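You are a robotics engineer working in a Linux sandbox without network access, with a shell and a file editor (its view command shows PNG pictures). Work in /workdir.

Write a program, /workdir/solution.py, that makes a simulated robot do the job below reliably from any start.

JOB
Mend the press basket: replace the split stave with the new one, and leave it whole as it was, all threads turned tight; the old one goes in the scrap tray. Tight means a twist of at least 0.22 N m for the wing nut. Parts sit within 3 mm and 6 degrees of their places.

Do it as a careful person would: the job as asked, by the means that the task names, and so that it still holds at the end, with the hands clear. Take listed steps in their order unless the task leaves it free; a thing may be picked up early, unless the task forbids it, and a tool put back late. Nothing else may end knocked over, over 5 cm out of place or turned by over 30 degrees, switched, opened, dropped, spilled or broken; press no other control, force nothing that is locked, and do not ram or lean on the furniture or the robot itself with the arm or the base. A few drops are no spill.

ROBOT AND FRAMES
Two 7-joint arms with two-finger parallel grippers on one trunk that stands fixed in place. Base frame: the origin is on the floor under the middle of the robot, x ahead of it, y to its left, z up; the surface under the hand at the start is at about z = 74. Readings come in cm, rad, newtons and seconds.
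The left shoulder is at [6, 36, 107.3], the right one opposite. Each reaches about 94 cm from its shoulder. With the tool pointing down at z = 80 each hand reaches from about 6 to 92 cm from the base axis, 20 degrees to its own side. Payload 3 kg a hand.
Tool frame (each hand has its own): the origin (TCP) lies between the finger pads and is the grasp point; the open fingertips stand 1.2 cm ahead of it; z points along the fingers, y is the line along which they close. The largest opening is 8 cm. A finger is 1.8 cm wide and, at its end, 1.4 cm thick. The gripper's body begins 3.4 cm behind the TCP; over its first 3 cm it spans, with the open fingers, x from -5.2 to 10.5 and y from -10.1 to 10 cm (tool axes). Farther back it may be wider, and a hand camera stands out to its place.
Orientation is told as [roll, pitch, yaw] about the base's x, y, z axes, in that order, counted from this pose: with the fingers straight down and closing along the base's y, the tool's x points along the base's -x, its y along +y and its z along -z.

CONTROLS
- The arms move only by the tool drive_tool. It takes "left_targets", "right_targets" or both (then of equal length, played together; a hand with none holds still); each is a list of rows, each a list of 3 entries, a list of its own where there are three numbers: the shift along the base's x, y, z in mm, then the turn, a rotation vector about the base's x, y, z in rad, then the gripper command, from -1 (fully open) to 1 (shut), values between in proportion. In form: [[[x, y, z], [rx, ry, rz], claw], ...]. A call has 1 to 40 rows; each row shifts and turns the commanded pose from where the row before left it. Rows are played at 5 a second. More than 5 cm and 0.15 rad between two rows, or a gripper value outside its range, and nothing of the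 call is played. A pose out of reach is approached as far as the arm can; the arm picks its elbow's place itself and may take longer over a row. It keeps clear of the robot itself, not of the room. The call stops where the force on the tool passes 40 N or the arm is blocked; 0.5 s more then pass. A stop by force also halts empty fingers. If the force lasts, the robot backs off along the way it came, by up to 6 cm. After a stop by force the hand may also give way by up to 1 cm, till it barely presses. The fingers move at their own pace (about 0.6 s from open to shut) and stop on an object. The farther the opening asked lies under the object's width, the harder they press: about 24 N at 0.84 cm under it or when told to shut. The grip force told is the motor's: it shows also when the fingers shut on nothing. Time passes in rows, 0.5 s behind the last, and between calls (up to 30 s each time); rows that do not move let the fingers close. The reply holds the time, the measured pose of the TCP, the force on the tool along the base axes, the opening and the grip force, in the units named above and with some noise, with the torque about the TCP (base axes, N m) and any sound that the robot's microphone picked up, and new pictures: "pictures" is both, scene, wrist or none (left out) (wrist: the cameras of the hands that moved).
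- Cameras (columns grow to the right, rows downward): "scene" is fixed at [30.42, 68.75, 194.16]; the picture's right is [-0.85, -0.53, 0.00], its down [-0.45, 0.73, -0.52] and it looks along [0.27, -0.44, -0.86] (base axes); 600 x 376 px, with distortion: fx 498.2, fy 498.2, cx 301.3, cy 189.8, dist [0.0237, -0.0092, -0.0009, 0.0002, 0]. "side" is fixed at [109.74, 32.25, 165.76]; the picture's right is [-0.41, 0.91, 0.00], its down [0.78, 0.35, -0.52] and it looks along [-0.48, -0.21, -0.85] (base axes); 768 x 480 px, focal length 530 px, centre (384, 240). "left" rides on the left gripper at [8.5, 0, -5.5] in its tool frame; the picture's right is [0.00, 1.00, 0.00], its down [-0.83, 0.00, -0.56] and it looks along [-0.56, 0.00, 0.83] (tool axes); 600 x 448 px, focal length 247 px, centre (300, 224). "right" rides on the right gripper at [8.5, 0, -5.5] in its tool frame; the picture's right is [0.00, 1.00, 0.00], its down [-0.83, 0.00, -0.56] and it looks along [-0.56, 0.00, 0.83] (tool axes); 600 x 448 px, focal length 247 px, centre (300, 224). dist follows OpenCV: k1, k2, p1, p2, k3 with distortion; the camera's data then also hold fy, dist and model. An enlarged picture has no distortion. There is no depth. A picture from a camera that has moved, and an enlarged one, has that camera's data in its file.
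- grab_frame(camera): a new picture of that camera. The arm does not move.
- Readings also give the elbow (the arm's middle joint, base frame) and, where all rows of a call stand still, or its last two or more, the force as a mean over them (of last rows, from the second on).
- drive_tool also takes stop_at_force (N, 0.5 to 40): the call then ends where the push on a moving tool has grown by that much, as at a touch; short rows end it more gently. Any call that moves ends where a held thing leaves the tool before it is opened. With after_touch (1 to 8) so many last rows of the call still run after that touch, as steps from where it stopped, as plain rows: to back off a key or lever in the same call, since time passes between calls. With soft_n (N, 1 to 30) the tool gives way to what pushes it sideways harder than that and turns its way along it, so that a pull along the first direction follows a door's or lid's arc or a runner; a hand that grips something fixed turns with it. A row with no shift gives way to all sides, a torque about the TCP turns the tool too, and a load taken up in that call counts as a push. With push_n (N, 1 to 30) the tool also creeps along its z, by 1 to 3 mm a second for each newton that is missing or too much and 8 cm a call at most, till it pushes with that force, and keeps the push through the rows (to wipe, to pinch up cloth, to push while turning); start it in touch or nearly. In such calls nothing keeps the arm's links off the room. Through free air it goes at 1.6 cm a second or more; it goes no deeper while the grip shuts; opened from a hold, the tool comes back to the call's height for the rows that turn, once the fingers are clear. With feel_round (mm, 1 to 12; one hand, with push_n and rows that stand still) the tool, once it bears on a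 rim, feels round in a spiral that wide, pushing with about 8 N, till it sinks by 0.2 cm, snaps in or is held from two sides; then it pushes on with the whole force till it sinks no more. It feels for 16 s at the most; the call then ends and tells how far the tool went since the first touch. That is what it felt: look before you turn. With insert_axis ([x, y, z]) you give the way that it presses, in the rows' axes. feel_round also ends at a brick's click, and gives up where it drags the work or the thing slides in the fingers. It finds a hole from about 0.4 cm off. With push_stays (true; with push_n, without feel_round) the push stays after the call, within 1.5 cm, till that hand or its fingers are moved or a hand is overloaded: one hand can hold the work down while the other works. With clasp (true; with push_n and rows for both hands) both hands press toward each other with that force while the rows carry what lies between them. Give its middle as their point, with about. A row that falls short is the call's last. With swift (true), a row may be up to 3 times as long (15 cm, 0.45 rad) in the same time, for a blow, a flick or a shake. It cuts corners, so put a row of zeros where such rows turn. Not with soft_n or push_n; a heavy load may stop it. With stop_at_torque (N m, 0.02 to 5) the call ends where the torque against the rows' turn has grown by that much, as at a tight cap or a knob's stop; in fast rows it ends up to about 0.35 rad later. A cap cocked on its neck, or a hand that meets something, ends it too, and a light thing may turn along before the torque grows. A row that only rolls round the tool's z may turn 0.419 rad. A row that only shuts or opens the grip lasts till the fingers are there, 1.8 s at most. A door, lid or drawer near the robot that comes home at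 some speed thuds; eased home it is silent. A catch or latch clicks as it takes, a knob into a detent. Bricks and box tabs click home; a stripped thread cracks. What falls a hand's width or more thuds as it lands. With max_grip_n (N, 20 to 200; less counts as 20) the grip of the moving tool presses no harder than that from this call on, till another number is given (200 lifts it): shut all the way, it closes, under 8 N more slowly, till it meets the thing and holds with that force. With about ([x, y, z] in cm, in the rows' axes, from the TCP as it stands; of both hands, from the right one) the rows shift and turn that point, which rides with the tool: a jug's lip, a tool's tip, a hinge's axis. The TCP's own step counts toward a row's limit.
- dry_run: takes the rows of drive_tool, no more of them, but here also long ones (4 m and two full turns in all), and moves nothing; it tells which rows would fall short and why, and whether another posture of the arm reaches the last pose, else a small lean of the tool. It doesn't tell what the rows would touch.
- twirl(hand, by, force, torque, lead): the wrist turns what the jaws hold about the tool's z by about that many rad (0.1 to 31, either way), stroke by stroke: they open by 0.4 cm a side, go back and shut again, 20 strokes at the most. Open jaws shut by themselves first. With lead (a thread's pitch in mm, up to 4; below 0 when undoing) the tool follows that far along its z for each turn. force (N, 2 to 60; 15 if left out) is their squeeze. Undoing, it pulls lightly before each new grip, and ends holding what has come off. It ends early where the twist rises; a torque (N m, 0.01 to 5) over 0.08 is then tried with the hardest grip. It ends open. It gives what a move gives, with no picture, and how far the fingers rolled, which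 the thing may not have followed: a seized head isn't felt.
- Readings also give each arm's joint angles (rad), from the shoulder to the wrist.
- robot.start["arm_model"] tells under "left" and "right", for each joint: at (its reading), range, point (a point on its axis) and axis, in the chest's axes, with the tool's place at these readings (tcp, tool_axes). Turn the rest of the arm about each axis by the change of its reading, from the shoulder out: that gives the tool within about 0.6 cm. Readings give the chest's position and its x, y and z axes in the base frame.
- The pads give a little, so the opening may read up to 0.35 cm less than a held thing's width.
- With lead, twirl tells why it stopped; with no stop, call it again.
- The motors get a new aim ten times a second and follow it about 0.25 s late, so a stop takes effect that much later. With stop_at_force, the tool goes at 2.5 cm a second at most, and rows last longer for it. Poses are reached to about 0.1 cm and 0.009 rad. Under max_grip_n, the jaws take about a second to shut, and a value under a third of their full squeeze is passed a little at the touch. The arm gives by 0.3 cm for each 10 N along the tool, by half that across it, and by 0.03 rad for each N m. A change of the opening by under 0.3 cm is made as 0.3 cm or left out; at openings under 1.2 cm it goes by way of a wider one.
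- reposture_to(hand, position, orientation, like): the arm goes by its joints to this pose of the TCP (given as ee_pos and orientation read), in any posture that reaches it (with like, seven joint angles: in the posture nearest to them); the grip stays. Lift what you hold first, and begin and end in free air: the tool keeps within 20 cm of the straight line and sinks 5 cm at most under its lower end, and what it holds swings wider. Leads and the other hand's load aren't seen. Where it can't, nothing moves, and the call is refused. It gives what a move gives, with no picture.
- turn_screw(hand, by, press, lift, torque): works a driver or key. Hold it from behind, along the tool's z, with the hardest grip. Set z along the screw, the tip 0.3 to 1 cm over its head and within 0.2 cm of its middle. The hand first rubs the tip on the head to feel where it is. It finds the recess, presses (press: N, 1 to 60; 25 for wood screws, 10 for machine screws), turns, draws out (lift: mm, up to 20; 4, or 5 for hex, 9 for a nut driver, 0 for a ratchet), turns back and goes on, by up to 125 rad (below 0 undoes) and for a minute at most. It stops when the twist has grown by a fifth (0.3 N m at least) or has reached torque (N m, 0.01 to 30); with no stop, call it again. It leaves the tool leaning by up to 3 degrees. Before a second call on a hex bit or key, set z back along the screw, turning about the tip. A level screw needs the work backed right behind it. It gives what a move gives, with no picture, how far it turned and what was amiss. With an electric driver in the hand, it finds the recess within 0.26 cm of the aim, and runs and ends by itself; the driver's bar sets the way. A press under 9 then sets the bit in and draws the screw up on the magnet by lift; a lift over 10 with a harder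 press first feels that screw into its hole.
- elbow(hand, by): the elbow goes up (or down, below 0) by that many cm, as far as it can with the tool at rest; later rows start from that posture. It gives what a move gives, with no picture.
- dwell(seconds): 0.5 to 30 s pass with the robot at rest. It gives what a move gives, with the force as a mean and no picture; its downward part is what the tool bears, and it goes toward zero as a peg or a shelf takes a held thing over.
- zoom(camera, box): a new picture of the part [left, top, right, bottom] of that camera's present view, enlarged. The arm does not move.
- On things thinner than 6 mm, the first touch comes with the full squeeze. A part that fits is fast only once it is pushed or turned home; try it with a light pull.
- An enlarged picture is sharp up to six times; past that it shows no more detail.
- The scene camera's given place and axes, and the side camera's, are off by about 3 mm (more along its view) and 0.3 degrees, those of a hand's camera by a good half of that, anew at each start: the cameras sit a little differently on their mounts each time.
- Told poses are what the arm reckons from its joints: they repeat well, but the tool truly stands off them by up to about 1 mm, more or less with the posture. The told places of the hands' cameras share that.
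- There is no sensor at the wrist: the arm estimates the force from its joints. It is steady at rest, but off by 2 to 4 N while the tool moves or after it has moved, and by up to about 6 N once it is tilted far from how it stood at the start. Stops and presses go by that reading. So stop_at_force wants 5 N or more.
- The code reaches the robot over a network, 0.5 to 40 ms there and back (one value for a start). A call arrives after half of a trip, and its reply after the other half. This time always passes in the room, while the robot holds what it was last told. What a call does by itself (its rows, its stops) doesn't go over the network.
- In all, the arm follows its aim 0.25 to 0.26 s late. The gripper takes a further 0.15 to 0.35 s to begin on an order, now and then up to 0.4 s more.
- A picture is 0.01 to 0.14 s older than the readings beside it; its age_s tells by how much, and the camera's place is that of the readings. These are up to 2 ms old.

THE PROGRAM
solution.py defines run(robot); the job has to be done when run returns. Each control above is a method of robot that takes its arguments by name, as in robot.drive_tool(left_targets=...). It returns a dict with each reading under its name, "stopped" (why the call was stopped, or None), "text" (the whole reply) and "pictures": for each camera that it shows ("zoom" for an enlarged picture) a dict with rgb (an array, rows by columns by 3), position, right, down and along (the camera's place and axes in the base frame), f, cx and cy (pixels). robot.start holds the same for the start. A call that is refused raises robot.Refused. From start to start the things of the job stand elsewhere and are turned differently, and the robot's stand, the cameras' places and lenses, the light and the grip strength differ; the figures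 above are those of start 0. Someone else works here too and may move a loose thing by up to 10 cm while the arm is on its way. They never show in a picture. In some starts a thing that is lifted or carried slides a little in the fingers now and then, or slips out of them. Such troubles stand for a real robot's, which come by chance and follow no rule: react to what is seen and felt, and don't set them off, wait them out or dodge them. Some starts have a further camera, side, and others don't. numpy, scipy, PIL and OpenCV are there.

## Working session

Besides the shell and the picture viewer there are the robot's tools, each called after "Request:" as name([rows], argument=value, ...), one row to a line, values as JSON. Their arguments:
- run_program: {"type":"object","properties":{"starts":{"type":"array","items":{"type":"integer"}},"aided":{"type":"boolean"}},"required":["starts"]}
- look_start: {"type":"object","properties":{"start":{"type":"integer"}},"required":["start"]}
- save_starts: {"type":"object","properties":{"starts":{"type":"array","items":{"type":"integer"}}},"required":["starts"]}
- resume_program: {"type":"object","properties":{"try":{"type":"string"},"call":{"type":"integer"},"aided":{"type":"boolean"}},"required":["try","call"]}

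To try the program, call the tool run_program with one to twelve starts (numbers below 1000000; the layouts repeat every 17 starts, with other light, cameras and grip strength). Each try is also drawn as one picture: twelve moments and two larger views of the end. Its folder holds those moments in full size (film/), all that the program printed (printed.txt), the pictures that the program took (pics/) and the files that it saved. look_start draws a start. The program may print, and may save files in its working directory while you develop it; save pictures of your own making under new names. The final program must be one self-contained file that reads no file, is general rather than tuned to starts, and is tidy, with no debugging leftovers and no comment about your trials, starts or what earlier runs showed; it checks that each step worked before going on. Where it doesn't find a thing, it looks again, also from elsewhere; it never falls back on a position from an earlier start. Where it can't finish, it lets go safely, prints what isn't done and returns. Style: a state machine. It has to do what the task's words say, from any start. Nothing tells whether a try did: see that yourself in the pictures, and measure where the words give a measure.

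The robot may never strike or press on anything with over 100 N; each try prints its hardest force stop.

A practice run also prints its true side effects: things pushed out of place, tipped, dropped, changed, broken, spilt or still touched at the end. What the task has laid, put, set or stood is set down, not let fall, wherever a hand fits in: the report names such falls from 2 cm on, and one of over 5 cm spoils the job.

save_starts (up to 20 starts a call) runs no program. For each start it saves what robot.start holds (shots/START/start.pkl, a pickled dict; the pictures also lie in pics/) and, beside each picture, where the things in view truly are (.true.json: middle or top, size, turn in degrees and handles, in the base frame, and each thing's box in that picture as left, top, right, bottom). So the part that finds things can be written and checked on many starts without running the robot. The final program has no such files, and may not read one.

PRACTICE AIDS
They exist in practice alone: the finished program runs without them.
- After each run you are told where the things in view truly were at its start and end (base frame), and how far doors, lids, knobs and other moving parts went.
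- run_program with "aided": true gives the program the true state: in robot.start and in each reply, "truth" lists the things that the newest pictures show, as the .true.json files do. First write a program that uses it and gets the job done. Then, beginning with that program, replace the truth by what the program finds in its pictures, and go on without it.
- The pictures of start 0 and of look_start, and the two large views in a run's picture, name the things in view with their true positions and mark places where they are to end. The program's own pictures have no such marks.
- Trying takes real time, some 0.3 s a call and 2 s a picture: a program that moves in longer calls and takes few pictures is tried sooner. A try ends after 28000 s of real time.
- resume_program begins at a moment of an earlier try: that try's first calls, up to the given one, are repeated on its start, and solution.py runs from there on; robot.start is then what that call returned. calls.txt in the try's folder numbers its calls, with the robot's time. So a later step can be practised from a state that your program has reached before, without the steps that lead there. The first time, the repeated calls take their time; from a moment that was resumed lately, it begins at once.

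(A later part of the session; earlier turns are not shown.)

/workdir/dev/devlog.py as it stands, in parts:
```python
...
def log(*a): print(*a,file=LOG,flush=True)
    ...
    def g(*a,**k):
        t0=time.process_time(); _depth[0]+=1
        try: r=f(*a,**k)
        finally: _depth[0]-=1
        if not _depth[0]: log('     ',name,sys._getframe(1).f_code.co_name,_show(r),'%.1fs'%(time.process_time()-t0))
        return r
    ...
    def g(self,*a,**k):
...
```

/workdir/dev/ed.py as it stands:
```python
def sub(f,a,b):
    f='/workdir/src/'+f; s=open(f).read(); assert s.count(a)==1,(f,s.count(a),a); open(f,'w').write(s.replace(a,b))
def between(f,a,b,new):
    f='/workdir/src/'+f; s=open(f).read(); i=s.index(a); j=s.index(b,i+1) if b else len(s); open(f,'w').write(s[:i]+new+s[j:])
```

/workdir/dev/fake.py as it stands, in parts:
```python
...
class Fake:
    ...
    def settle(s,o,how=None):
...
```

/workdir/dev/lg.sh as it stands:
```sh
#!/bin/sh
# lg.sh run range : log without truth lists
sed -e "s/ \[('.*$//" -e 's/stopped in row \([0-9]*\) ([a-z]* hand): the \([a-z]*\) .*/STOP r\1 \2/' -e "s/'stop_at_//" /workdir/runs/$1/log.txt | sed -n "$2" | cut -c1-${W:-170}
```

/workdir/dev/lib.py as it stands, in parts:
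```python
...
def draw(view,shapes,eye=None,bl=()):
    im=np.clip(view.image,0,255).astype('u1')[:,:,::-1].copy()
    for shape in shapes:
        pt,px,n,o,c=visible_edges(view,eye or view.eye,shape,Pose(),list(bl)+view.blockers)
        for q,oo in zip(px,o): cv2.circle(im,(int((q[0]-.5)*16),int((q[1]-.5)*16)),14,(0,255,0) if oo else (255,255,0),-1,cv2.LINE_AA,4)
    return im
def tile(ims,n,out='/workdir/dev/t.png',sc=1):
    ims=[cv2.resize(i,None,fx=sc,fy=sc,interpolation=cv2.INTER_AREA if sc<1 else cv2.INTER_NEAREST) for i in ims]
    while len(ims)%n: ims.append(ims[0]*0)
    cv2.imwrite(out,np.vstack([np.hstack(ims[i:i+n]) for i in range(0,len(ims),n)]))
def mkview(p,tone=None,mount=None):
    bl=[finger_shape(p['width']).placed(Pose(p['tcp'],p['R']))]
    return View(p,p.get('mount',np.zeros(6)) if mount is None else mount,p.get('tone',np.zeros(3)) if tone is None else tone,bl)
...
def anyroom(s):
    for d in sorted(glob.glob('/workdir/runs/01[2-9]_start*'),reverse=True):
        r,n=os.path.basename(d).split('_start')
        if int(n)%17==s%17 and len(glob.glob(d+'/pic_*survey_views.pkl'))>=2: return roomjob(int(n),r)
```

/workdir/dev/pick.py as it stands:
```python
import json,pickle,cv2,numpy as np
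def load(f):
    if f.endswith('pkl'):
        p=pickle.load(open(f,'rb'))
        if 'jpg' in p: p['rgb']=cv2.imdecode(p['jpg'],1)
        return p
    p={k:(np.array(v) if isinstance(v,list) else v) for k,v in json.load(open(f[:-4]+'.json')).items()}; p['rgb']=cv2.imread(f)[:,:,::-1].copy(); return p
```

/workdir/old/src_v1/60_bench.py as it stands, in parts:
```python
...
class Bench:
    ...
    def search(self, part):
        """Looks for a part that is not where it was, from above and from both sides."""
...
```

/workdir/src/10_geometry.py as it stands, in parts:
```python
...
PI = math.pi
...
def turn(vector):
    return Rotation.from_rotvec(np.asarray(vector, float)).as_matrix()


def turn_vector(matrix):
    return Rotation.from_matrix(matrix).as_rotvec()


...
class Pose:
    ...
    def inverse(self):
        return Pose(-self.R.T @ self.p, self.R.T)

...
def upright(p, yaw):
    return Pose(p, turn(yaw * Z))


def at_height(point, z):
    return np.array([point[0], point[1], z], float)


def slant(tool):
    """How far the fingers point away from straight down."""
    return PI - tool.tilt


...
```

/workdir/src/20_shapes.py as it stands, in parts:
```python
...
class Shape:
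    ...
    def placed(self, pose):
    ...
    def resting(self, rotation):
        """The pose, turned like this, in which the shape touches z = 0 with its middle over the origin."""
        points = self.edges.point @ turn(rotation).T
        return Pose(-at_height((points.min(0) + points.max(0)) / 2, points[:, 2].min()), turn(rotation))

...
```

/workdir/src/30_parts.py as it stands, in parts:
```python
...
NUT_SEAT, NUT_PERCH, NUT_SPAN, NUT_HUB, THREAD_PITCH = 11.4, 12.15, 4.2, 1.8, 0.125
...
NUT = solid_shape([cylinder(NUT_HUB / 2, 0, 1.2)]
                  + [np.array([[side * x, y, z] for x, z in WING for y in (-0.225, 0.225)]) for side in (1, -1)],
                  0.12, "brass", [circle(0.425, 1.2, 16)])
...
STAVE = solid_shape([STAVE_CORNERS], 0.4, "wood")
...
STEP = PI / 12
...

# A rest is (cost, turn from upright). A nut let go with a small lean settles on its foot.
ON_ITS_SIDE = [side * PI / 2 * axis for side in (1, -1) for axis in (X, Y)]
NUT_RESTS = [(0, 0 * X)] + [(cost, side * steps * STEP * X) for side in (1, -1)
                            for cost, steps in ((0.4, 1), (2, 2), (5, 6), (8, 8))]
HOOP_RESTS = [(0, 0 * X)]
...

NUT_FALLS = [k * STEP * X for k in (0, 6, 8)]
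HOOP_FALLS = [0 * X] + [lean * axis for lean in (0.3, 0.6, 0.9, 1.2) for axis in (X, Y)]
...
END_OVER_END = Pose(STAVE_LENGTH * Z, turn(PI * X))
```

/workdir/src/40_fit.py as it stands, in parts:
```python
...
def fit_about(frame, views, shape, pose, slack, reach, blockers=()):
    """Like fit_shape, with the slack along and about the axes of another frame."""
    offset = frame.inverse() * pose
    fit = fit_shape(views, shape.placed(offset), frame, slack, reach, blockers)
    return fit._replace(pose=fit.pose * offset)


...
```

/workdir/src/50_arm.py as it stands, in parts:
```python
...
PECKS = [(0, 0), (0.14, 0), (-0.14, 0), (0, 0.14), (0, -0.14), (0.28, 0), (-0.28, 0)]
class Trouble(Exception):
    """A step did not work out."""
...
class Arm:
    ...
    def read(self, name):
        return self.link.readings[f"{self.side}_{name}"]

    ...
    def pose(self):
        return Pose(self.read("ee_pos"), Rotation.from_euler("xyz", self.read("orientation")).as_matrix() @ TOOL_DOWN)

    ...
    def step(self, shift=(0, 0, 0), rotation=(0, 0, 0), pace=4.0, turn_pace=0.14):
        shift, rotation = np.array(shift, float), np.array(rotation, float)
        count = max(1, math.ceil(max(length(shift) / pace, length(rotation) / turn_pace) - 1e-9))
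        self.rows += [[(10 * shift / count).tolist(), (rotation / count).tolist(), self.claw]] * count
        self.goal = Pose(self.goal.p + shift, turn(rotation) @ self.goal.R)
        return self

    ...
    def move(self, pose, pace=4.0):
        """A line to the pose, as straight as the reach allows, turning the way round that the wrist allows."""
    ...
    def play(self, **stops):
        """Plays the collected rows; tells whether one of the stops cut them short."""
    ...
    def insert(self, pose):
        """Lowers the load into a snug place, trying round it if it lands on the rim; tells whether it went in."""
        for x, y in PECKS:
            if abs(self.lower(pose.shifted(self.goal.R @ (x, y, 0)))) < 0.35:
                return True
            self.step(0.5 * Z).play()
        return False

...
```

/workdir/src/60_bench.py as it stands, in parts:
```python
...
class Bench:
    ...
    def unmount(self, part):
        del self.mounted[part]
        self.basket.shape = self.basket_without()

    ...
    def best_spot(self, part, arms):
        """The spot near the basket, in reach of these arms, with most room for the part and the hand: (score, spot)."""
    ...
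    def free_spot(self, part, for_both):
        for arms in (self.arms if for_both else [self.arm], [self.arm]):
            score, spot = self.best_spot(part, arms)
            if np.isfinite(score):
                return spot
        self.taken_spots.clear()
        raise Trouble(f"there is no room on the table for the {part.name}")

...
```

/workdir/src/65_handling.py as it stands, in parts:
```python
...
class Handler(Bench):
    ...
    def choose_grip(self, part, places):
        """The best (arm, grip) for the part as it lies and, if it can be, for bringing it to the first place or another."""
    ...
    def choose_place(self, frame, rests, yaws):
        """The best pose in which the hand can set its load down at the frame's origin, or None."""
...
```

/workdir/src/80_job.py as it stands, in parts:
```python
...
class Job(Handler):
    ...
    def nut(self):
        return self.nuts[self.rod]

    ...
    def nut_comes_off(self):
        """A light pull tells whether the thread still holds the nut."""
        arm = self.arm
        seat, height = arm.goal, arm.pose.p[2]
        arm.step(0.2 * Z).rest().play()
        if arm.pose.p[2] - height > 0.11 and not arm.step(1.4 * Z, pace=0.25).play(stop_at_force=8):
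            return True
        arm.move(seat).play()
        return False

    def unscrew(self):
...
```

```bash
cd /workdir && for s in 100 109; do echo "--- $s"; n=$(grep -n "^!!" runs/016_start$s/log.txt | head -1 | cut -d: -f1); W=170 dev/lg.sh 016_start$s "$((n-2)),$((n+260))p" | grep "STOP r. held\|choose_\|fit_any\|> lower\|^==\|^!!\|still_there" | grep -v "look" | head -32; done
```

```text
--- 100
#227 l t 497.0 [73.29, 21.48, 90.67] [0.005, 0.002, -2.336] F [0.4, 0.6, -0.8] T 0.08 w 0.0 q [0.2, 0.6, 0.1, -2.1]  STOP r6 held
!! perch_nut the wing nut slipped out of the fingers
== recover
== perch_nut
== pick_up wing nut
== search_loose wing nut
== inspect wing nut
      fit_any_way inspect [75.86, 23.01, 75.46] yaw 98.6 tilt 118.8 sup 0.96 n 534  1.1s
      -> choose_grip [left; grip([-0.01, 0.85, 1.23] yaw -90.0 tilt 75.0 w4.2 usual False)]  0.0s
== park
      -> choose_place [74.6, 23.04, 74.95] yaw -30.0 tilt 90.0  0.1s
      -> lower -0.02  0.0s
== pick_up wing nut
== search_loose wing nut
== inspect wing nut
      fit_any_way inspect [74.97, 22.9, 74.95] yaw 149.7 tilt 89.9 sup 0.93 n 565  1.2s
      -> choose_grip [left; grip([-0.25, 0.78, 1.7] yaw -75.7 tilt 105.0 w4.2 usual False)]  0.1s
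== park
      -> choose_place [74.15, 22.27, 74.5] yaw -30.0 tilt 30.0  0.1s
      -> lower -0.01  0.0s
== pick_up wing nut
      -> choose_grip [left; grip([0.0, 0.0, 1.7] yaw 90.0 tilt 180.0 w4.2 usual True)]  0.2s
      fit_shape still_there [74.38, 22.75, 74.02] yaw -31.0 tilt 0.1 sup 0.99 n 201  0.0s
      fit_shape still_there [74.38, 22.75, 74.02] yaw -31.0 tilt 0.1 sup 0.98 n 201  0.0s
      -> still_there True  0.1s
      -> lower 0.06  0.0s
== tighten
== check_nut
== perch_nut
== pick_up wing nut
      -> choose_grip [left; grip([0.0, 0.0, 1.7] yaw 90.0 tilt 180.0 w4.2 usual True)]  0.2s
      fit_shape still_there [50.0, 46.01, 74.07] yaw 119.9 tilt 0.2 sup 0.97 n 201  0.0s
--- 109
      -> choose_place [49.0, -7.0, 74.01] yaw 75.0 tilt 0.0  0.1s
!! park the wing nut slipped out of the fingers
!! park_nut the wing nut slipped out of the fingers
== recover
== park_nut
== pick_up wing nut
== search_loose wing nut
== inspect wing nut
      fit_any_way inspect [49.6, -7.23, 74.85] yaw -156.6 tilt 89.2 sup 0.93 n 501  1.1s
      -> choose_grip [left; grip([-0.26, 0.84, 1.71] yaw 104.3 tilt 120.0 w4.2 usual False)]  0.1s
== park
      -> choose_place [49.31, -7.0, 74.46] yaw -90.0 tilt 30.0  0.1s
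      -> lower -0.02  0.0s
== lift_hoop
      -> choose_grip [left; grip([3.41, -4.69, 1.45] yaw 36.0 tilt 180.0 w2.3 usual True)]  0.2s
== park_hoop
== park
      -> choose_place [64.0, 47.0, 74.01] yaw 120.0 tilt 0.0  0.1s
      -> lower -0.03  0.0s
== find_split_stave
== pull_stave
== calibrate
== scrap_stave
== check_scrap
== set_new_stave
== pick_up new stave
      -> choose_grip [left; grip([0.0, 0.0, 8.9] yaw 180.0 tilt 180.0 w1.2 usual True)]  0.1s
      fit_shape still_there [45.63, 29.62, 75.17] yaw -81.0 tilt 0.1 sup 0.91 n 76  0.0s
      fit_shape still_there [45.63, 29.61, 75.13] yaw -81.0 tilt 0.2 sup 0.95 n 76  0.0s
      -> still_there True  0.1s
      -> lower 1.24  0.0s
      -> lower 1.16  0.0s
```

```bash
cd /workdir && for d in runs/016_start*; do echo -n "${d#*start}: "; awk '/^== /{s=$2} /-> lower/{printf "%s:%s ", substr(s,1,8),$3} /-> nip_up/{printf "T%s ",$3}' $d/log.txt | cut -c1-260; echo; done; sed -n '114,120p' dev/fake.py | cut -c1-200
```

```text
100: park:-0.0 park:0.03 park:0.0 inspect:1.21 inspect:0.09 pick_up:-0.04 park:-0.02 park:-0.01 pick_up:0.06 T0.6 pick_up:0.03 T0.6 

101: park:-0.02 park:0.05 park:-0.04 pick_up:1.2 pick_up:0.1 pick_up:-0.06 pick_up:0.01 T0.71 pick_up:0.09 T0.67 

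102: park:0.03 park:0.07 park:-0.01 pick_up:0.05 pick_up:-0.07 pick_up:0.5 pick_up:0.07 T0.65 pick_up:0.02 T0.64 

103: park:0.04 park:0.05 park:0.02 pick_up:0.08 pick_up:-0.04 pick_up:0.12 T0.68 pick_up:0.02 T0.62 

104: park:0.01 park:0.01 park:-0.01 pick_up:0.09 pick_up:-0.04 pick_up:0.07 T0.63 pick_up:0.03 T0.6 

105: park:0.02 park:0.05 park:-0.02 pick_up:0.05 pick_up:-0.04 pick_up:0.03 T0.61 pick_up:0.01 T0.76 

106: park:0.07 park:-0.07 park:0.04 pick_up:0.09 pick_up:-0.04 park:0.03 park:0.0 park:0.06 park:-0.0 park:0.04 park:0.05 park:0.06 park:0.06 park:0.04 park:0.05 park:0.13 park:0.07 park:0.06 park:0.05 park:0.08 park:0.02 park:0.12 park:0.06 park:0.09 park:0.07 par

107: park:0.01 park:0.03 park:-0.01 pick_up:0.01 pick_up:-0.09 pick_up:-0.0 T0.67 pick_up:0.02 T0.66 

108: park:-0.03 park:0.01 park:-0.03 pick_up:0.05 pick_up:-0.04 pick_up:0.04 T0.1 T0.65 pick_up:0.55 pick_up:0.06 T0.63 

109: park:0.03 park:-0.02 park:-0.03 pick_up:1.24 pick_up:1.16 pick_up:1.49 pick_up:1.23 pick_up:1.41 pick_up:0.1 pick_up:-0.04 pick_up:0.03 T0.61 pick_up:0.04 T0.62 

110: park:0.01 park:0.02 park:-0.02 pick_up:0.09 pick_up:-0.06 pick_up:0.02 T0.64 pick_up:0.04 T0.6 

111: park:0.06 park:0.03 park:-0.05 pick_up:1.21 pick_up:0.09 pick_up:-0.06 pick_up:0.05 T0.67 pick_up:0.09 T0.62 

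            lo=P(o.pts); c=lo[lo[:,2]<lo[:,2].min()+.3].mean(0)+(4.7*unit(at_height(P.R[:,2],0))*np.sign(up[2]) if abs(up[2])>.1 else 0)
        q=Pose(R=R)(o.pts); intray=np.all(abs(s.tray.pose.inverse()(c)[:2])<TRAY_HALF)
        o.pose=Pose(at_height(c-q.mean(0),74+.4*intray-q[:,2].min()),R)
    def place_nut(s,o): o.pose=s.B*on_rod(o.rod,NUT_SEAT+THREAD_PITCH*o.th/2/PI,o.th)
    def grip(s,H,claw):
        want=4*(1-claw)
        if H.held:
```

```bash
cd /workdir && python - <<'E'
import sys; sys.path.insert(0,'dev')
from ed import *
sub('30_parts.py',"# A rest is (cost, turn from upright). A nut let go with a small lean settles on its foot.","# A rest is (cost, turn from upright). A nut let go with a lean settles on its foot or falls off its wing tips.")
sub('30_parts.py',"((0.4, 1), (2, 2), (5, 6), (8, 8))]","((0.4, 1), (2, 2), (5, 6), (8, 8), (11, 10))]")
sub('30_parts.py',"for k in (0, 6, 8)]","for k in (0, 6, 8, 12)]")
sub('80_job.py','''        if arm.pose.p[2] - height > 0.11 and not arm.step(1.4 * Z, pace=0.25).play(stop_at_force=8):
            return True
        arm.move(seat).play()
        return False
''','''        free = arm.pose.p[2] - height > 0.11 and not arm.step(1.4 * Z, pace=0.25).play(stop_at_force=8)
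        if abs(arm.width - NUT_SPAN) > 0.3:
            raise Trouble("the fingers slid off the wing nut")
        if not free:
            arm.move(seat, 0.4).play(stop_at_force=15)
        return free
''')
E
cd dev; cat > conv.py <<'E'
from lib import *
rng=np.random.default_rng(1)
def trial(j,part,rot,settle):
    spot=j.best_spot(part,[j.arms[0]])[1].p+np.append(rng.normal(0,2,2),0)
    part.pose=upright(spot,rng.uniform(0,7))*part.shape.resting(rot); out=[]
    for n in range(6):
        part.astray=True
        try: arm,g=j.choose_grip(part,[])
        except Trouble: out.append('nogrip'); break
        if g.usual: out.append('OK'); break
        j.arm=arm; arm.goal=part.pose*g.tool; arm.load=part; arm.hold=g.tool.inverse(); arm.grip=g
        j.arms[0].link.readings=dict(j.arms[0].link.readings,**{arm.side+'_grip_width':g.width})
        as_taken=(20,part.shape.resting(turn_vector(part.pose.R)))
        pl=j.choose_place(j.free_spot(part,False),part.rests+[as_taken],np.arange(24)*STEP); arm.load=None
        if not pl: out.append('noplace'); break
        out.append('%d(z%.1f s%.1f>%.1f)'%(round(math.degrees(pl.tilt)),g.tool.p[2],slant(arm.goal),slant(pl*g.tool))); part.pose=settle(part,pl)
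    return ' '.join(out)
def snut(part,pl):
    t=math.degrees(pl.tilt); k=0 if t<40 else 90 if t<100 else 120 if t<170 else 180
    return upright(at_height(pl.p,74),rng.uniform(0,7))*NUT.resting(math.radians(k)*X)
def sst(part,pl): return pl*END_OVER_END if pl.tilt>3 else pl
for s in map(int,sys.argv[1].split(',')):
    j=anyroom(s); j.drag_clear=lambda p:None; nut=j.nuts[0]; j.unmount(nut)
    for name,rot in (('180',PI*X),('180',PI*X),('120',2*PI/3*X),('90',PI/2*X),('90roll',turn_vector(turn(PI/2*X)@turn(.3*Z)))): print(s,'nut',name,trial(j,nut,rot,snut))
    nut.pose=None
    for name,rot in (('face',PI/2*X),('edge',PI/2*Y)): print(s,'new',name,trial(j,j.new,rot,sst))
E
python conv.py 4,1,9,12
```

```text
4 nut 180 150(z0.8 s0.5>0.0) 90(z1.2 s0.3>0.3) 15(z1.7 s0.8>0.5) OK
4 nut 180 150(z0.8 s0.5>0.0) 90(z1.2 s0.3>0.3) 15(z1.7 s0.8>0.5) OK
4 nut 120 90(z1.2 s0.3>0.3) 15(z1.7 s0.8>0.5) OK
4 nut 90 15(z1.7 s0.5>0.8) OK
4 nut 90roll 15(z1.7 s0.8>0.5) OK
4 new face 0(z5.0 s0.8>0.8) OK
4 new edge 0(z8.9 s0.5>1.0) OK
1 nut 180 150(z0.8 s0.5>0.0) 90(z1.2 s0.3>0.3) 15(z1.7 s0.5>0.8) OK
1 nut 180 150(z0.8 s0.5>0.0) 90(z1.2 s0.3>0.3) 15(z1.7 s0.8>0.5) OK
1 nut 120 90(z1.2 s0.3>0.3) 15(z1.7 s0.8>0.5) OK
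1 nut 90 15(z1.7 s0.8>0.5) OK
1 nut 90roll 15(z1.7 s0.8>0.5) OK
1 new face 0(z5.0 s0.8>0.8) OK
1 new edge 0(z8.9 s0.8>0.8) OK
9 nut 180 150(z0.8 s0.5>0.0) 90(z1.2 s0.3>0.3) 15(z1.7 s0.5>0.8) OK
9 nut 180 150(z0.8 s0.5>0.0) 90(z1.2 s0.3>0.3) 15(z1.7 s0.5>0.8) OK
9 nut 120 90(z1.2 s0.3>0.3) 30(z1.7 s0.3>0.8) OK
9 nut 90 15(z1.7 s0.8>0.5) OK
9 nut 90roll 30(z1.7 s0.5>0.5) OK
9 new face 0(z8.9 s0.8>0.8) OK
9 new edge 90(z8.9 s0.0>0.0) 0(z8.9 s0.8>0.8) OK
12 nut 180 150(z0.8 s0.5>0.0) 90(z1.2 s0.3>0.3) 15(z1.7 s0.5>0.8) OK
12 nut 180 150(z0.8 s0.5>0.0) 90(z1.2 s0.3>0.3) 15(z1.7 s0.8>0.5) OK
12 nut 120 90(z1.2 s0.3>0.3) 30(z1.7 s0.5>0.5) OK
12 nut 90 15(z1.7 s0.8>0.5) OK
12 nut 90roll 15(z1.7 s0.8>0.5) OK
12 new face 0(z5.0 s0.8>0.8) OK
12 new edge 0(z8.9 s0.8>0.8) OK
```

```bash
cd /workdir && for d in runs/016_start* runs/015_start*; do echo -n "${d#*runs/}: "; awk '/^== set_new_stave/{s=1} /^== straighten/{s=0} s&&/-> check_hold/{gsub(/[()]/,""); printf "H%s%s%s%s%s%s ", $4,$5,$6,$7,$8,$9} s&&/-> lower/{printf "L%s ",$3} s&&/^== park/{printf "PARK "} s&&/fit_shape still_there/{t=$(NF-5)} s&&/-> still_there/{printf "tilt%s ",t}' $d/log.txt | cut -c1-230; echo; done | grep -v '^$'
```

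```text
016_start100: tilt0.3 H[0.18,0.04,8.94],[-0.016,0.005,-3.139] H[0.22,0.09,8.92],[0.014,-0.003,3.136] L1.21 L0.09 
016_start101: tilt0.2 H[-0.1,-0.17,8.95],[0.003,-0.009,0.002] H[0.09,-0.14,8.92],[0.0,0.001,0.002] L1.2 L0.1 
016_start102: tilt0.4 H[-0.09,0.12,8.86],[0.002,-0.004,0.004] H[-0.04,0.07,8.88],[0.003,-0.004,-0.004] L0.05 
016_start103: tilt0.2 H[0.14,0.05,8.8],[-0.003,0.0,-3.141] H[0.18,0.03,8.79],[-0.006,0.004,-3.141] L0.08 
016_start104: tilt0.2 H[-0.12,-0.06,9.0],[0.004,-0.006,0.006] H[-0.08,-0.14,8.95],[0.004,-0.019,0.007] L0.09 
016_start105: tilt0.2 H[-0.07,-0.03,9.04],[0.004,-0.003,0.002] H[0.09,-0.01,9.02],[0.003,0.008,0.001] L0.05 
016_start106: tilt0.3 H[-0.05,0.08,8.93],[0.001,-0.004,0.001] H[0.01,0.04,8.88],[0.001,-0.0,-0.003] L0.09 
016_start107: tilt0.1 H[-0.13,0.04,8.93],[0.006,-0.004,-3.136] H[-0.06,0.02,8.96],[-0.001,0.001,3.14] L0.01 
016_start108: tilt0.5 H[-0.16,-0.01,9.06],[0.001,-0.012,-0.004] H[-0.07,0.12,9.05],[-0.001,-0.012,-0.008] L0.05 
016_start109: tilt0.2 H[-0.1,0.1,9.15],[0.002,-0.002,-0.004] H[0.13,0.09,9.1],[0.001,0.017,-0.002] L1.24 L1.16 L1.49 L1.23 L1.41 L0.1 
016_start110: tilt0.1 H[0.06,0.09,8.9],[0.003,-0.004,-0.002] H[0.24,0.12,8.96],[0.003,0.006,-0.004] L0.09 
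016_start111: tilt0.1 H[0.06,0.0,8.96],[0.004,-0.001,-0.0] H[0.05,0.07,8.92],[0.002,-0.002,0.001] L1.21 L0.09 
015_start34: tilt0.2 H[0.01,-0.07,8.87],[-0.021,-0.008,3.139] H[0.2,-0.1,8.82],[0.0,0.005,-3.138] L0.07 
015_start35: tilt0.4 H[0.13,0.01,8.89],[0.01,0.007,3.137] PARK H[2.56,0.11,8.82],[-0.394,-0.018,-3.111] L-0.7 H[1.19,-0.11,8.47],[-0.185,0.012,-3.136] L-0.31 
015_start36: tilt0.2 H[0.05,-0.09,8.91],[0.001,-0.001,0.006] H[0.22,-0.15,8.87],[0.0,0.0,-0.001] L1.18 L0.08 
015_start37: tilt1.6 H[-0.22,0.06,8.91],[0.002,-0.029,-0.004] H[-0.05,0.04,8.88],[0.001,-0.023,-0.001] L0.08 
015_start38: tilt0.8 H[0.14,-0.07,8.83],[0.001,0.007,0.003] H[6.22,0.06,6.38],[0.002,0.774,0.011] PARK H[6.33,0.02,6.36],[-0.002,0.775,0.001] L0.04 tilt0.2 H[0.09,0.04,9.04],[-0.001,-0.002,-0.003] H[0.08,-0.01,9.07],[-0.001,-0.001,-0.001] L0.0
015_start39: tilt0.4 H[0.06,0.06,8.93],[-0.014,-0.005,-3.137] H[0.03,-0.08,8.81],[-0.004,0.002,3.138] H[0.26,0.14,8.81],[-0.006,0.003,3.137] L0.06 
015_start40: tilt0.1 H[0.07,0.09,8.97],[0.005,-0.002,0.001] H[-0.0,0.16,8.85],[0.005,-0.01,-3.14] H[0.08,0.04,8.88],[-0.005,-0.008,-3.141] L0.05 
015_start41: tilt0.6 H[0.15,-0.04,8.86],[-0.011,-0.002,-3.135] H[0.24,-0.06,8.8],[-0.02,0.0,-3.138] L0.05 
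015_start43: 
015_start46: tilt0.3 H[-0.03,-0.01,9.08],[-0.002,-0.007,0.0] H[2.74,0.02,3.97],[0.61,0.631,1.486] PARK H[2.73,0.1,4.06],[0.607,0.627,1.484] L-0.05 tilt0.2 H[0.05,0.04,8.94],[-0.005,-0.002,0.004] H[-0.01,0.06,8.97],[-0.004,0.002,0.017] L0.01 
015_start49: tilt0.1 H[-0.06,-0.14,9.04],[0.0,-0.008,0.002] H[0.09,-0.12,9.04],[0.001,0.009,0.0] L1.3 L0.05 
015_start50: tilt0.2 H[-0.05,-0.04,8.95],[0.0,-0.001,0.003] H[1.33,-0.02,0.66],[1.241,1.192,1.233] PARK H[1.29,-0.04,0.64],[1.242,1.191,1.233] L0.01 H[1.16,-0.03,0.8],[1.236,1.192,1.252] PARK H[1.19,-0.01,0.81],[1.237,1.192,1.254] L0.01 H[1.13
```

```bash
cd /workdir && n=$(grep -n "== set_new_stave" runs/016_start109/log.txt | head -1 | cut -d: -f1); W=150 dev/lg.sh 016_start109 "$n,+58p"; ls runs/016_start109 | grep check_hold
```

```text
== set_new_stave
== pick_up new stave
      -> choose_grip [left; grip([0.0, 0.0, 8.9] yaw 180.0 tilt 180.0 w1.2 usual True)]  0.1s
#176 r t 395.9 [27.59, -58.27, 111.98] [-0.002, -0.002, -0.801] F [1.8, -0.4, 0.2] T 0.02 w 2.81 q [-0.5, -0.8, -0.2, 0.2]   
#177 l t 400.2 [45.52, 29.31, 89.82] [0.0, 0.0, -1.415] F [0.7, -1.3, 1.0] T 0.15 w 3.86 q [0.6, -0.1, -0.5, -1.2]   
#178 look still_there f 596 []
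      fit_shape still_there [45.63, 29.62, 75.17] yaw -81.0 tilt 0.1 sup 0.91 n 76  0.0s
      fit_shape still_there [45.63, 29.61, 75.13] yaw -81.0 tilt 0.2 sup 0.95 n 76  0.0s
      -> still_there True  0.1s
#179 l t 401.4 [45.65, 29.58, 89.85] [0.0, -0.002, -1.414] F [2.5, 0.1, 0.2] T 0.11 w 3.35 q [0.6, -0.1, -0.5, -1.2]   
#180 l t 404.4 [45.68, 29.6, 84.05] [0.0, -0.002, -1.414] F [0.2, -1.6, 2.5] T 0.13 w 3.35 q [0.6, 0.1, -0.4, -1.3] {force': 9}  
#181 l t 405.7 [45.68, 29.6, 84.08] [0.0, -0.002, -1.414] F [-0.1, -1.1, 2.8] T 0.1 w 1.17 q [0.6, 0.1, -0.4, -1.3]   
#182 l t 407.6 [45.62, 29.59, 86.68] [0.0, -0.002, -1.414] F [0.5, -1.4, -1.1] T -0.03 w 1.17 q [0.6, -0.0, -0.5, -1.2] {force': 12}  
#183 l t 408.6 [45.63, 29.55, 88.69] [0.0, -0.002, -1.414] F [0.5, 0.5, 0.8] T 0.05 w 1.17 q [0.6, -0.1, -0.5, -1.2]   
#184 look check_hold f 436 []
      fit_about refit [45.75, 29.45, 79.54] yaw -80.8 tilt 0.2 sup 0.93 n 81  0.0s
      -> check_hold True ([-0.1, 0.1, 9.15], [0.002, -0.002, -0.004]) 0.1s
#185 l t 410.8 [48.07, 11.37, 90.8] [0.003, 0.0, -1.656] F [0.6, -0.5, 1.5] T 0.0 w 1.17 q [0.8, 0.1, -0.2, -1.2]   
#186 look sight f 247 []
      fit_shape sight [62.1, 10.24, 74.04] yaw 84.7 tilt 0.0 sup 0.76 n 1006  0.1s
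      fit_shape sight [62.1, 10.24, 74.04] yaw 84.7 tilt 0.0 sup 0.76 n 1006  0.0s
#187 l t 412.3 [56.29, 10.9, 90.79] [0.0, -0.002, -1.665] F [0.3, -0.9, 0.6] T 0.08 w 1.17 q [0.8, 0.3, -0.3, -1.3]   
#188 look sight f 247 []
      fit_shape sight [62.09, 10.29, 74.07] yaw 84.6 tilt 0.0 sup 0.78 n 1114  0.1s
      fit_shape sight [62.09, 10.29, 74.07] yaw 84.6 tilt 0.0 sup 0.78 n 1114  0.0s
#189 look check_hold f 444 []
      fit_about refit [56.39, 11.0, 81.69] yaw -95.3 tilt 0.9 sup 0.88 n 81  0.0s
      -> check_hold True ([0.13, 0.09, 9.1], [0.001, 0.017, -0.002]) 0.1s
#190 l t 413.2 [56.19, 10.89, 90.82] [0.003, -0.009, -1.665] F [0.9, 0.0, 1.7] T 0.07 w 1.17 q [0.8, 0.3, -0.3, -1.3]   
#191 l t 416.5 [56.23, 10.94, 85.41] [0.002, -0.009, -1.665] F [-0.7, 0.0, 1.8] T 0.11 w 1.13 q [0.8, 0.4, -0.3, -1.4] {force': 8} STOP r12 force
      -> lower 1.24  0.0s
#192 l t 417.2 [56.17, 10.92, 85.89] [0.003, -0.009, -1.665] F [0.8, 1.4, -0.2] T -0.01 w 1.13 q [0.8, 0.4, -0.3, -1.3]   
#193 l t 417.9 [56.17, 10.94, 85.87] [0.005, -0.017, -1.665] F [-0.3, 0.9, -1.1] T 0.05 w 1.13 q [0.8, 0.4, -0.3, -1.4]   
#194 l t 419.1 [56.2, 11.03, 85.33] [0.005, -0.017, -1.665] F [0.4, 0.0, 0.4] T 0.08 w 1.13 q [0.7, 0.4, -0.3, -1.4] {force': 8} STOP r2 force
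      -> lower 1.16  0.0s
#195 l t 419.9 [56.19, 10.93, 85.84] [0.005, -0.017, -1.665] F [-0.2, -0.6, 1.0] T -0.03 w 1.13 q [0.7, 0.4, -0.3, -1.4]   
#196 l t 420.6 [56.21, 10.68, 85.85] [-0.004, -0.021, -1.674] F [0.0, -1.1, 1.0] T 0.03 w 1.13 q [0.7, 0.4, -0.3, -1.4]   
#197 l t 421.8 [56.27, 10.65, 85.66] [-0.004, -0.021, -1.674] F [0.3, -1.1, 0.3] T 0.08 w 1.13 q [0.7, 0.4, -0.3, -1.4] {force': 8} STOP r2 force
      -> lower 1.49  0.0s
#198 l t 422.5 [56.24, 10.67, 86.12] [-0.004, -0.021, -1.674] F [-0.6, -1.2, 0.8] T -0.05 w 1.13 q [0.7, 0.4, -0.3, -1.4]   
#199 l t 423.2 [56.27, 10.89, 86.11] [0.005, -0.017, -1.665] F [-0.1, -2.1, 0.9] T -0.01 w 1.13 q [0.7, 0.4, -0.3, -1.3]   
#200 l t 424.6 [56.29, 10.95, 85.4] [0.007, -0.016, -1.665] F [0.5, 1.2, 1.7] T 0.07 w 1.13 q [0.7, 0.4, -0.3, -1.4] {force': 8} STOP r3 force
      -> lower 1.23  0.0s
#201 l t 425.4 [56.31, 10.86, 85.88] [0.005, -0.017, -1.665] F [-0.3, -0.2, 0.2] T -0.14 w 1.13 q [0.7, 0.4, -0.3, -1.3]   
#202 l t 426.1 [56.05, 10.8, 85.86] [-0.003, -0.021, -1.665] F [0.9, 0.2, -0.7] T -0.04 w 1.13 q [0.7, 0.4, -0.3, -1.4]   
#203 l t 427.1 [56.06, 10.77, 85.58] [-0.003, -0.019, -1.665] F [1.0, 0.1, 0.8] T 0.01 w 1.13 q [0.7, 0.4, -0.3, -1.4] {force': 8} STOP r2 force
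      -> lower 1.41  0.0s
#204 l t 427.8 [56.06, 10.79, 86.1] [-0.003, -0.021, -1.665] F [0.3, -1.2, -0.2] T -0.08 w 1.13 q [0.7, 0.4, -0.3, -1.3]   
#205 l t 428.6 [56.27, 11.12, 86.09] [0.004, -0.017, -1.665] F [1.2, -1.2, 0.1] T 0.04 w 1.13 q [0.7, 0.4, -0.3, -1.4]   
#206 l t 429.7 [56.25, 11.18, 85.04] [0.005, -0.021, -1.665] F [1.1, -3.0, 0.1] T 0.13 w 1.13 q [0.7, 0.4, -0.3, -1.4] {force': 8}  
#207 l t 431.5 [56.24, 11.14, 84.27] [0.003, -0.017, -1.665] F [0.5, -1.2, -0.2] T 0.06 w 1.13 q [0.7, 0.4, -0.2, -1.4] {force': 6} STOP r6 force
      -> lower 0.1  0.0s
#208 l t 433.4 [56.21, 11.16, 88.77] [0.003, -0.017, -1.665] F [0.8, -1.6, 1.2] T -0.08 w 2.77 q [0.7, 0.3, -0.3, -1.3]   
== straighten_staves
#209 l t 436.5 [62.14, 10.36, 95.02] [0.0, -0.004, -0.429] F [2.7, -1.0, 0.6] T -0.01 w 2.77 q [0.9, 0.4, -0.5, -0.1]   
#210 look sight f 247 []
      fit_shape sight [62.09, 10.28, 74.09] yaw 84.7 tilt 0.0 sup 0.80 n 1350  0.1s
      fit_shape sight [62.09, 10.28, 74.09] yaw 84.7 tilt 0.0 sup 0.80 n 1350  0.1s
      best_fit measure_on_basket [56.31, 10.84, 75.1] yaw -96.6 tilt 0.3 sup 0.93 n 72  0.1s
pic_063_check_hold.pkl
pic_133_check_hold.pkl
pic_135_check_hold.pkl
pic_147_check_hold.pkl
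pic_169_check_hold.pkl
pic_184_check_hold.pkl
pic_189_check_hold.pkl
pic_218_check_hold.pkl
pic_221_check_hold.pkl
pic_235_check_hold.pkl
pic_238_check_hold.pkl
pic_288_check_hold.pkl
pic_291_check_hold.pkl
```

```bash
cd /workdir/dev && cat > hold2.py <<'E'
from lib import *
import re
for d in sorted(glob.glob('/workdir/runs/01[56]_start*')):
    L=open(d+'/log.txt').read().split('\n')
    try: a=next(i for i,l in enumerate(L) if l.startswith('== set_new')); b=next(i for i,l in enumerate(L) if l.startswith('== straighten'))
    except StopIteration: continue
    seg=L[a:b]
    if any(l.startswith('!!') for l in seg): continue
    level=float([l for l in L if '-> feel_level' in l][0].split()[2])
    ns=[int(re.match(r'#(\d+)',l).group(1)) for l in seg if 'look check_hold' in l]
    mv=[l for l in seg if re.match(r'#\d+ [lr] ',l)]
    P=lambda l:json.loads(re.search(r'\[[^\]]*\]',l).group(0))
    zg=next(P(l)[2] for l in mv if ' w 1.' in l)
    ztrue=zg-level-0.8
    lows=[float(l.split()[2]) for l in seg if '-> lower' in l]
    used=json.loads(re.search(r'\((\[[^\]]*\])',[l for l in seg if '-> check_hold' in l][-1]).group(1))
    ok=used[0]-PECKS[len(lows)-1][0]
    out=[]
    for n in ns:
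        p=load(d+'/pic_%03d_check_hold.pkl'%n); v=mkview(p); tool=Pose(p['tcp'],p['R'])
        h=Pose((0,0,ztrue),Pose(*p['hold']).R)
        for sl in (0.3,0.0):
            f=fit_about(tool,[v],STAVE,tool*h,(0.3,.15,sl,.05,.15,.05),0.5); H=tool.inverse()*f.pose
            out.append('%5.2f %5.2f s%.2f'%(H.p[0],H.p[2]-ztrue,f.support))
    print(d[-12:],'n',len(lows),'used %5.2f ok %5.2f'%(used[0],ok),'z %.2f %.2f'%(used[2]-ztrue,lows[-1]),' | '.join(out))
E
python hold2.py
```

```text
/015_start37 n 1 used -0.05 ok -0.05 z -0.08 0.08 -0.22 -0.06 s0.95 | -0.25 -0.00 s0.94 | -0.04 -0.08 s0.87 | -0.12 -0.00 s0.82
/015_start41 n 1 used  0.24 ok  0.24 z -0.06 0.05  0.15 -0.00 s0.79 |  0.15 -0.00 s0.79 |  0.24 -0.05 s0.68 |  0.22 -0.00 s0.68
/015_start49 n 2 used  0.09 ok -0.05 z -0.14 0.05 -0.07 -0.13 s0.88 | -0.12  0.00 s0.83 |  0.09 -0.14 s0.83 |  0.07 -0.01 s0.81
016_start100 n 2 used  0.22 ok  0.08 z -0.12 0.09  0.18 -0.10 s0.96 |  0.14 -0.00 s0.91 |  0.21 -0.11 s0.87 |  0.23 -0.00 s0.80
016_start101 n 2 used  0.09 ok -0.05 z -0.09 0.10 -0.11 -0.06 s0.97 | -0.14 -0.00 s0.95 |  0.10 -0.09 s0.83 | -0.07  0.00 s0.80
016_start102 n 1 used -0.04 ok -0.04 z -0.06 0.05 -0.09 -0.08 s0.95 | -0.12  0.00 s0.92 | -0.05 -0.06 s0.87 | -0.09 -0.00 s0.85
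016_start103 n 1 used  0.18 ok  0.18 z -0.05 0.08  0.14 -0.03 s0.92 |  0.13 -0.00 s0.91 | -0.10 -0.14 s0.71 |  0.16  0.00 s0.73
016_start104 n 1 used -0.08 ok -0.08 z -0.12 0.09 -0.12 -0.07 s0.93 | -0.16 -0.00 s0.90 | -0.08 -0.13 s0.83 | -0.12  0.00 s0.79
016_start105 n 1 used  0.09 ok  0.09 z -0.11 0.05 -0.07 -0.09 s0.95 | -0.12  0.00 s0.92 |  0.10 -0.11 s0.88 |  0.10 -0.00 s0.82
016_start106 n 1 used  0.01 ok  0.01 z -0.11 0.09 -0.05 -0.07 s0.97 | -0.09 -0.00 s0.95 | -0.00 -0.11 s0.88 | -0.06 -0.00 s0.83
016_start107 n 1 used -0.06 ok -0.06 z 0.02 0.01 -0.13 -0.01 s0.85 | -0.13 -0.00 s0.85 | -0.06  0.02 s0.83 | -0.05 -0.00 s0.81
016_start108 n 1 used -0.07 ok -0.07 z -0.11 0.05 -0.16 -0.10 s0.96 | -0.20 -0.00 s0.94 | -0.06 -0.10 s0.81 | -0.09 -0.00 s0.80
016_start109 n 6 used  0.13 ok -0.15 z -0.17 0.10 -0.11 -0.12 s0.93 | -0.14  0.00 s0.90 |  0.13 -0.17 s0.88 |  0.16 -0.01 s0.80
016_start110 n 1 used  0.24 ok  0.24 z -0.09 0.09  0.06 -0.15 s0.93 |  0.02 -0.00 s0.87 |  0.15 -0.08 s0.83 |  0.09 -0.00 s0.83
016_start111 n 2 used  0.05 ok -0.09 z -0.10 0.09  0.06 -0.05 s0.90 |  0.02 -0.00 s0.88 |  0.05 -0.10 s0.86 | -0.04  0.00 s0.83
```

```bash
cd /workdir/dev && cat > hv.py <<'E'
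from lib import *
ims=[]
for d,ns in (('016_start109',(184,189)),):
  for n in ns:
    p=load('/workdir/runs/%s/pic_%03d_check_hold.pkl'%(d,n)); v=mkview(p); tool=Pose(p['tcp'],p['R'])
    f=fit_about(tool,[v],STAVE,tool*Pose(*p['hold']),(0.3,.15,.3,.05,.15,.05),0.5)
    raw=np.clip(v.image,0,255).astype('u1')[:,:,::-1]
    ims+=[raw[40:440,220:380],draw(v,[STAVE.placed(f.pose)])[40:440,220:380]]
tile(ims,4,sc=2)
E
python hv.py
```

```text
(no output)
```

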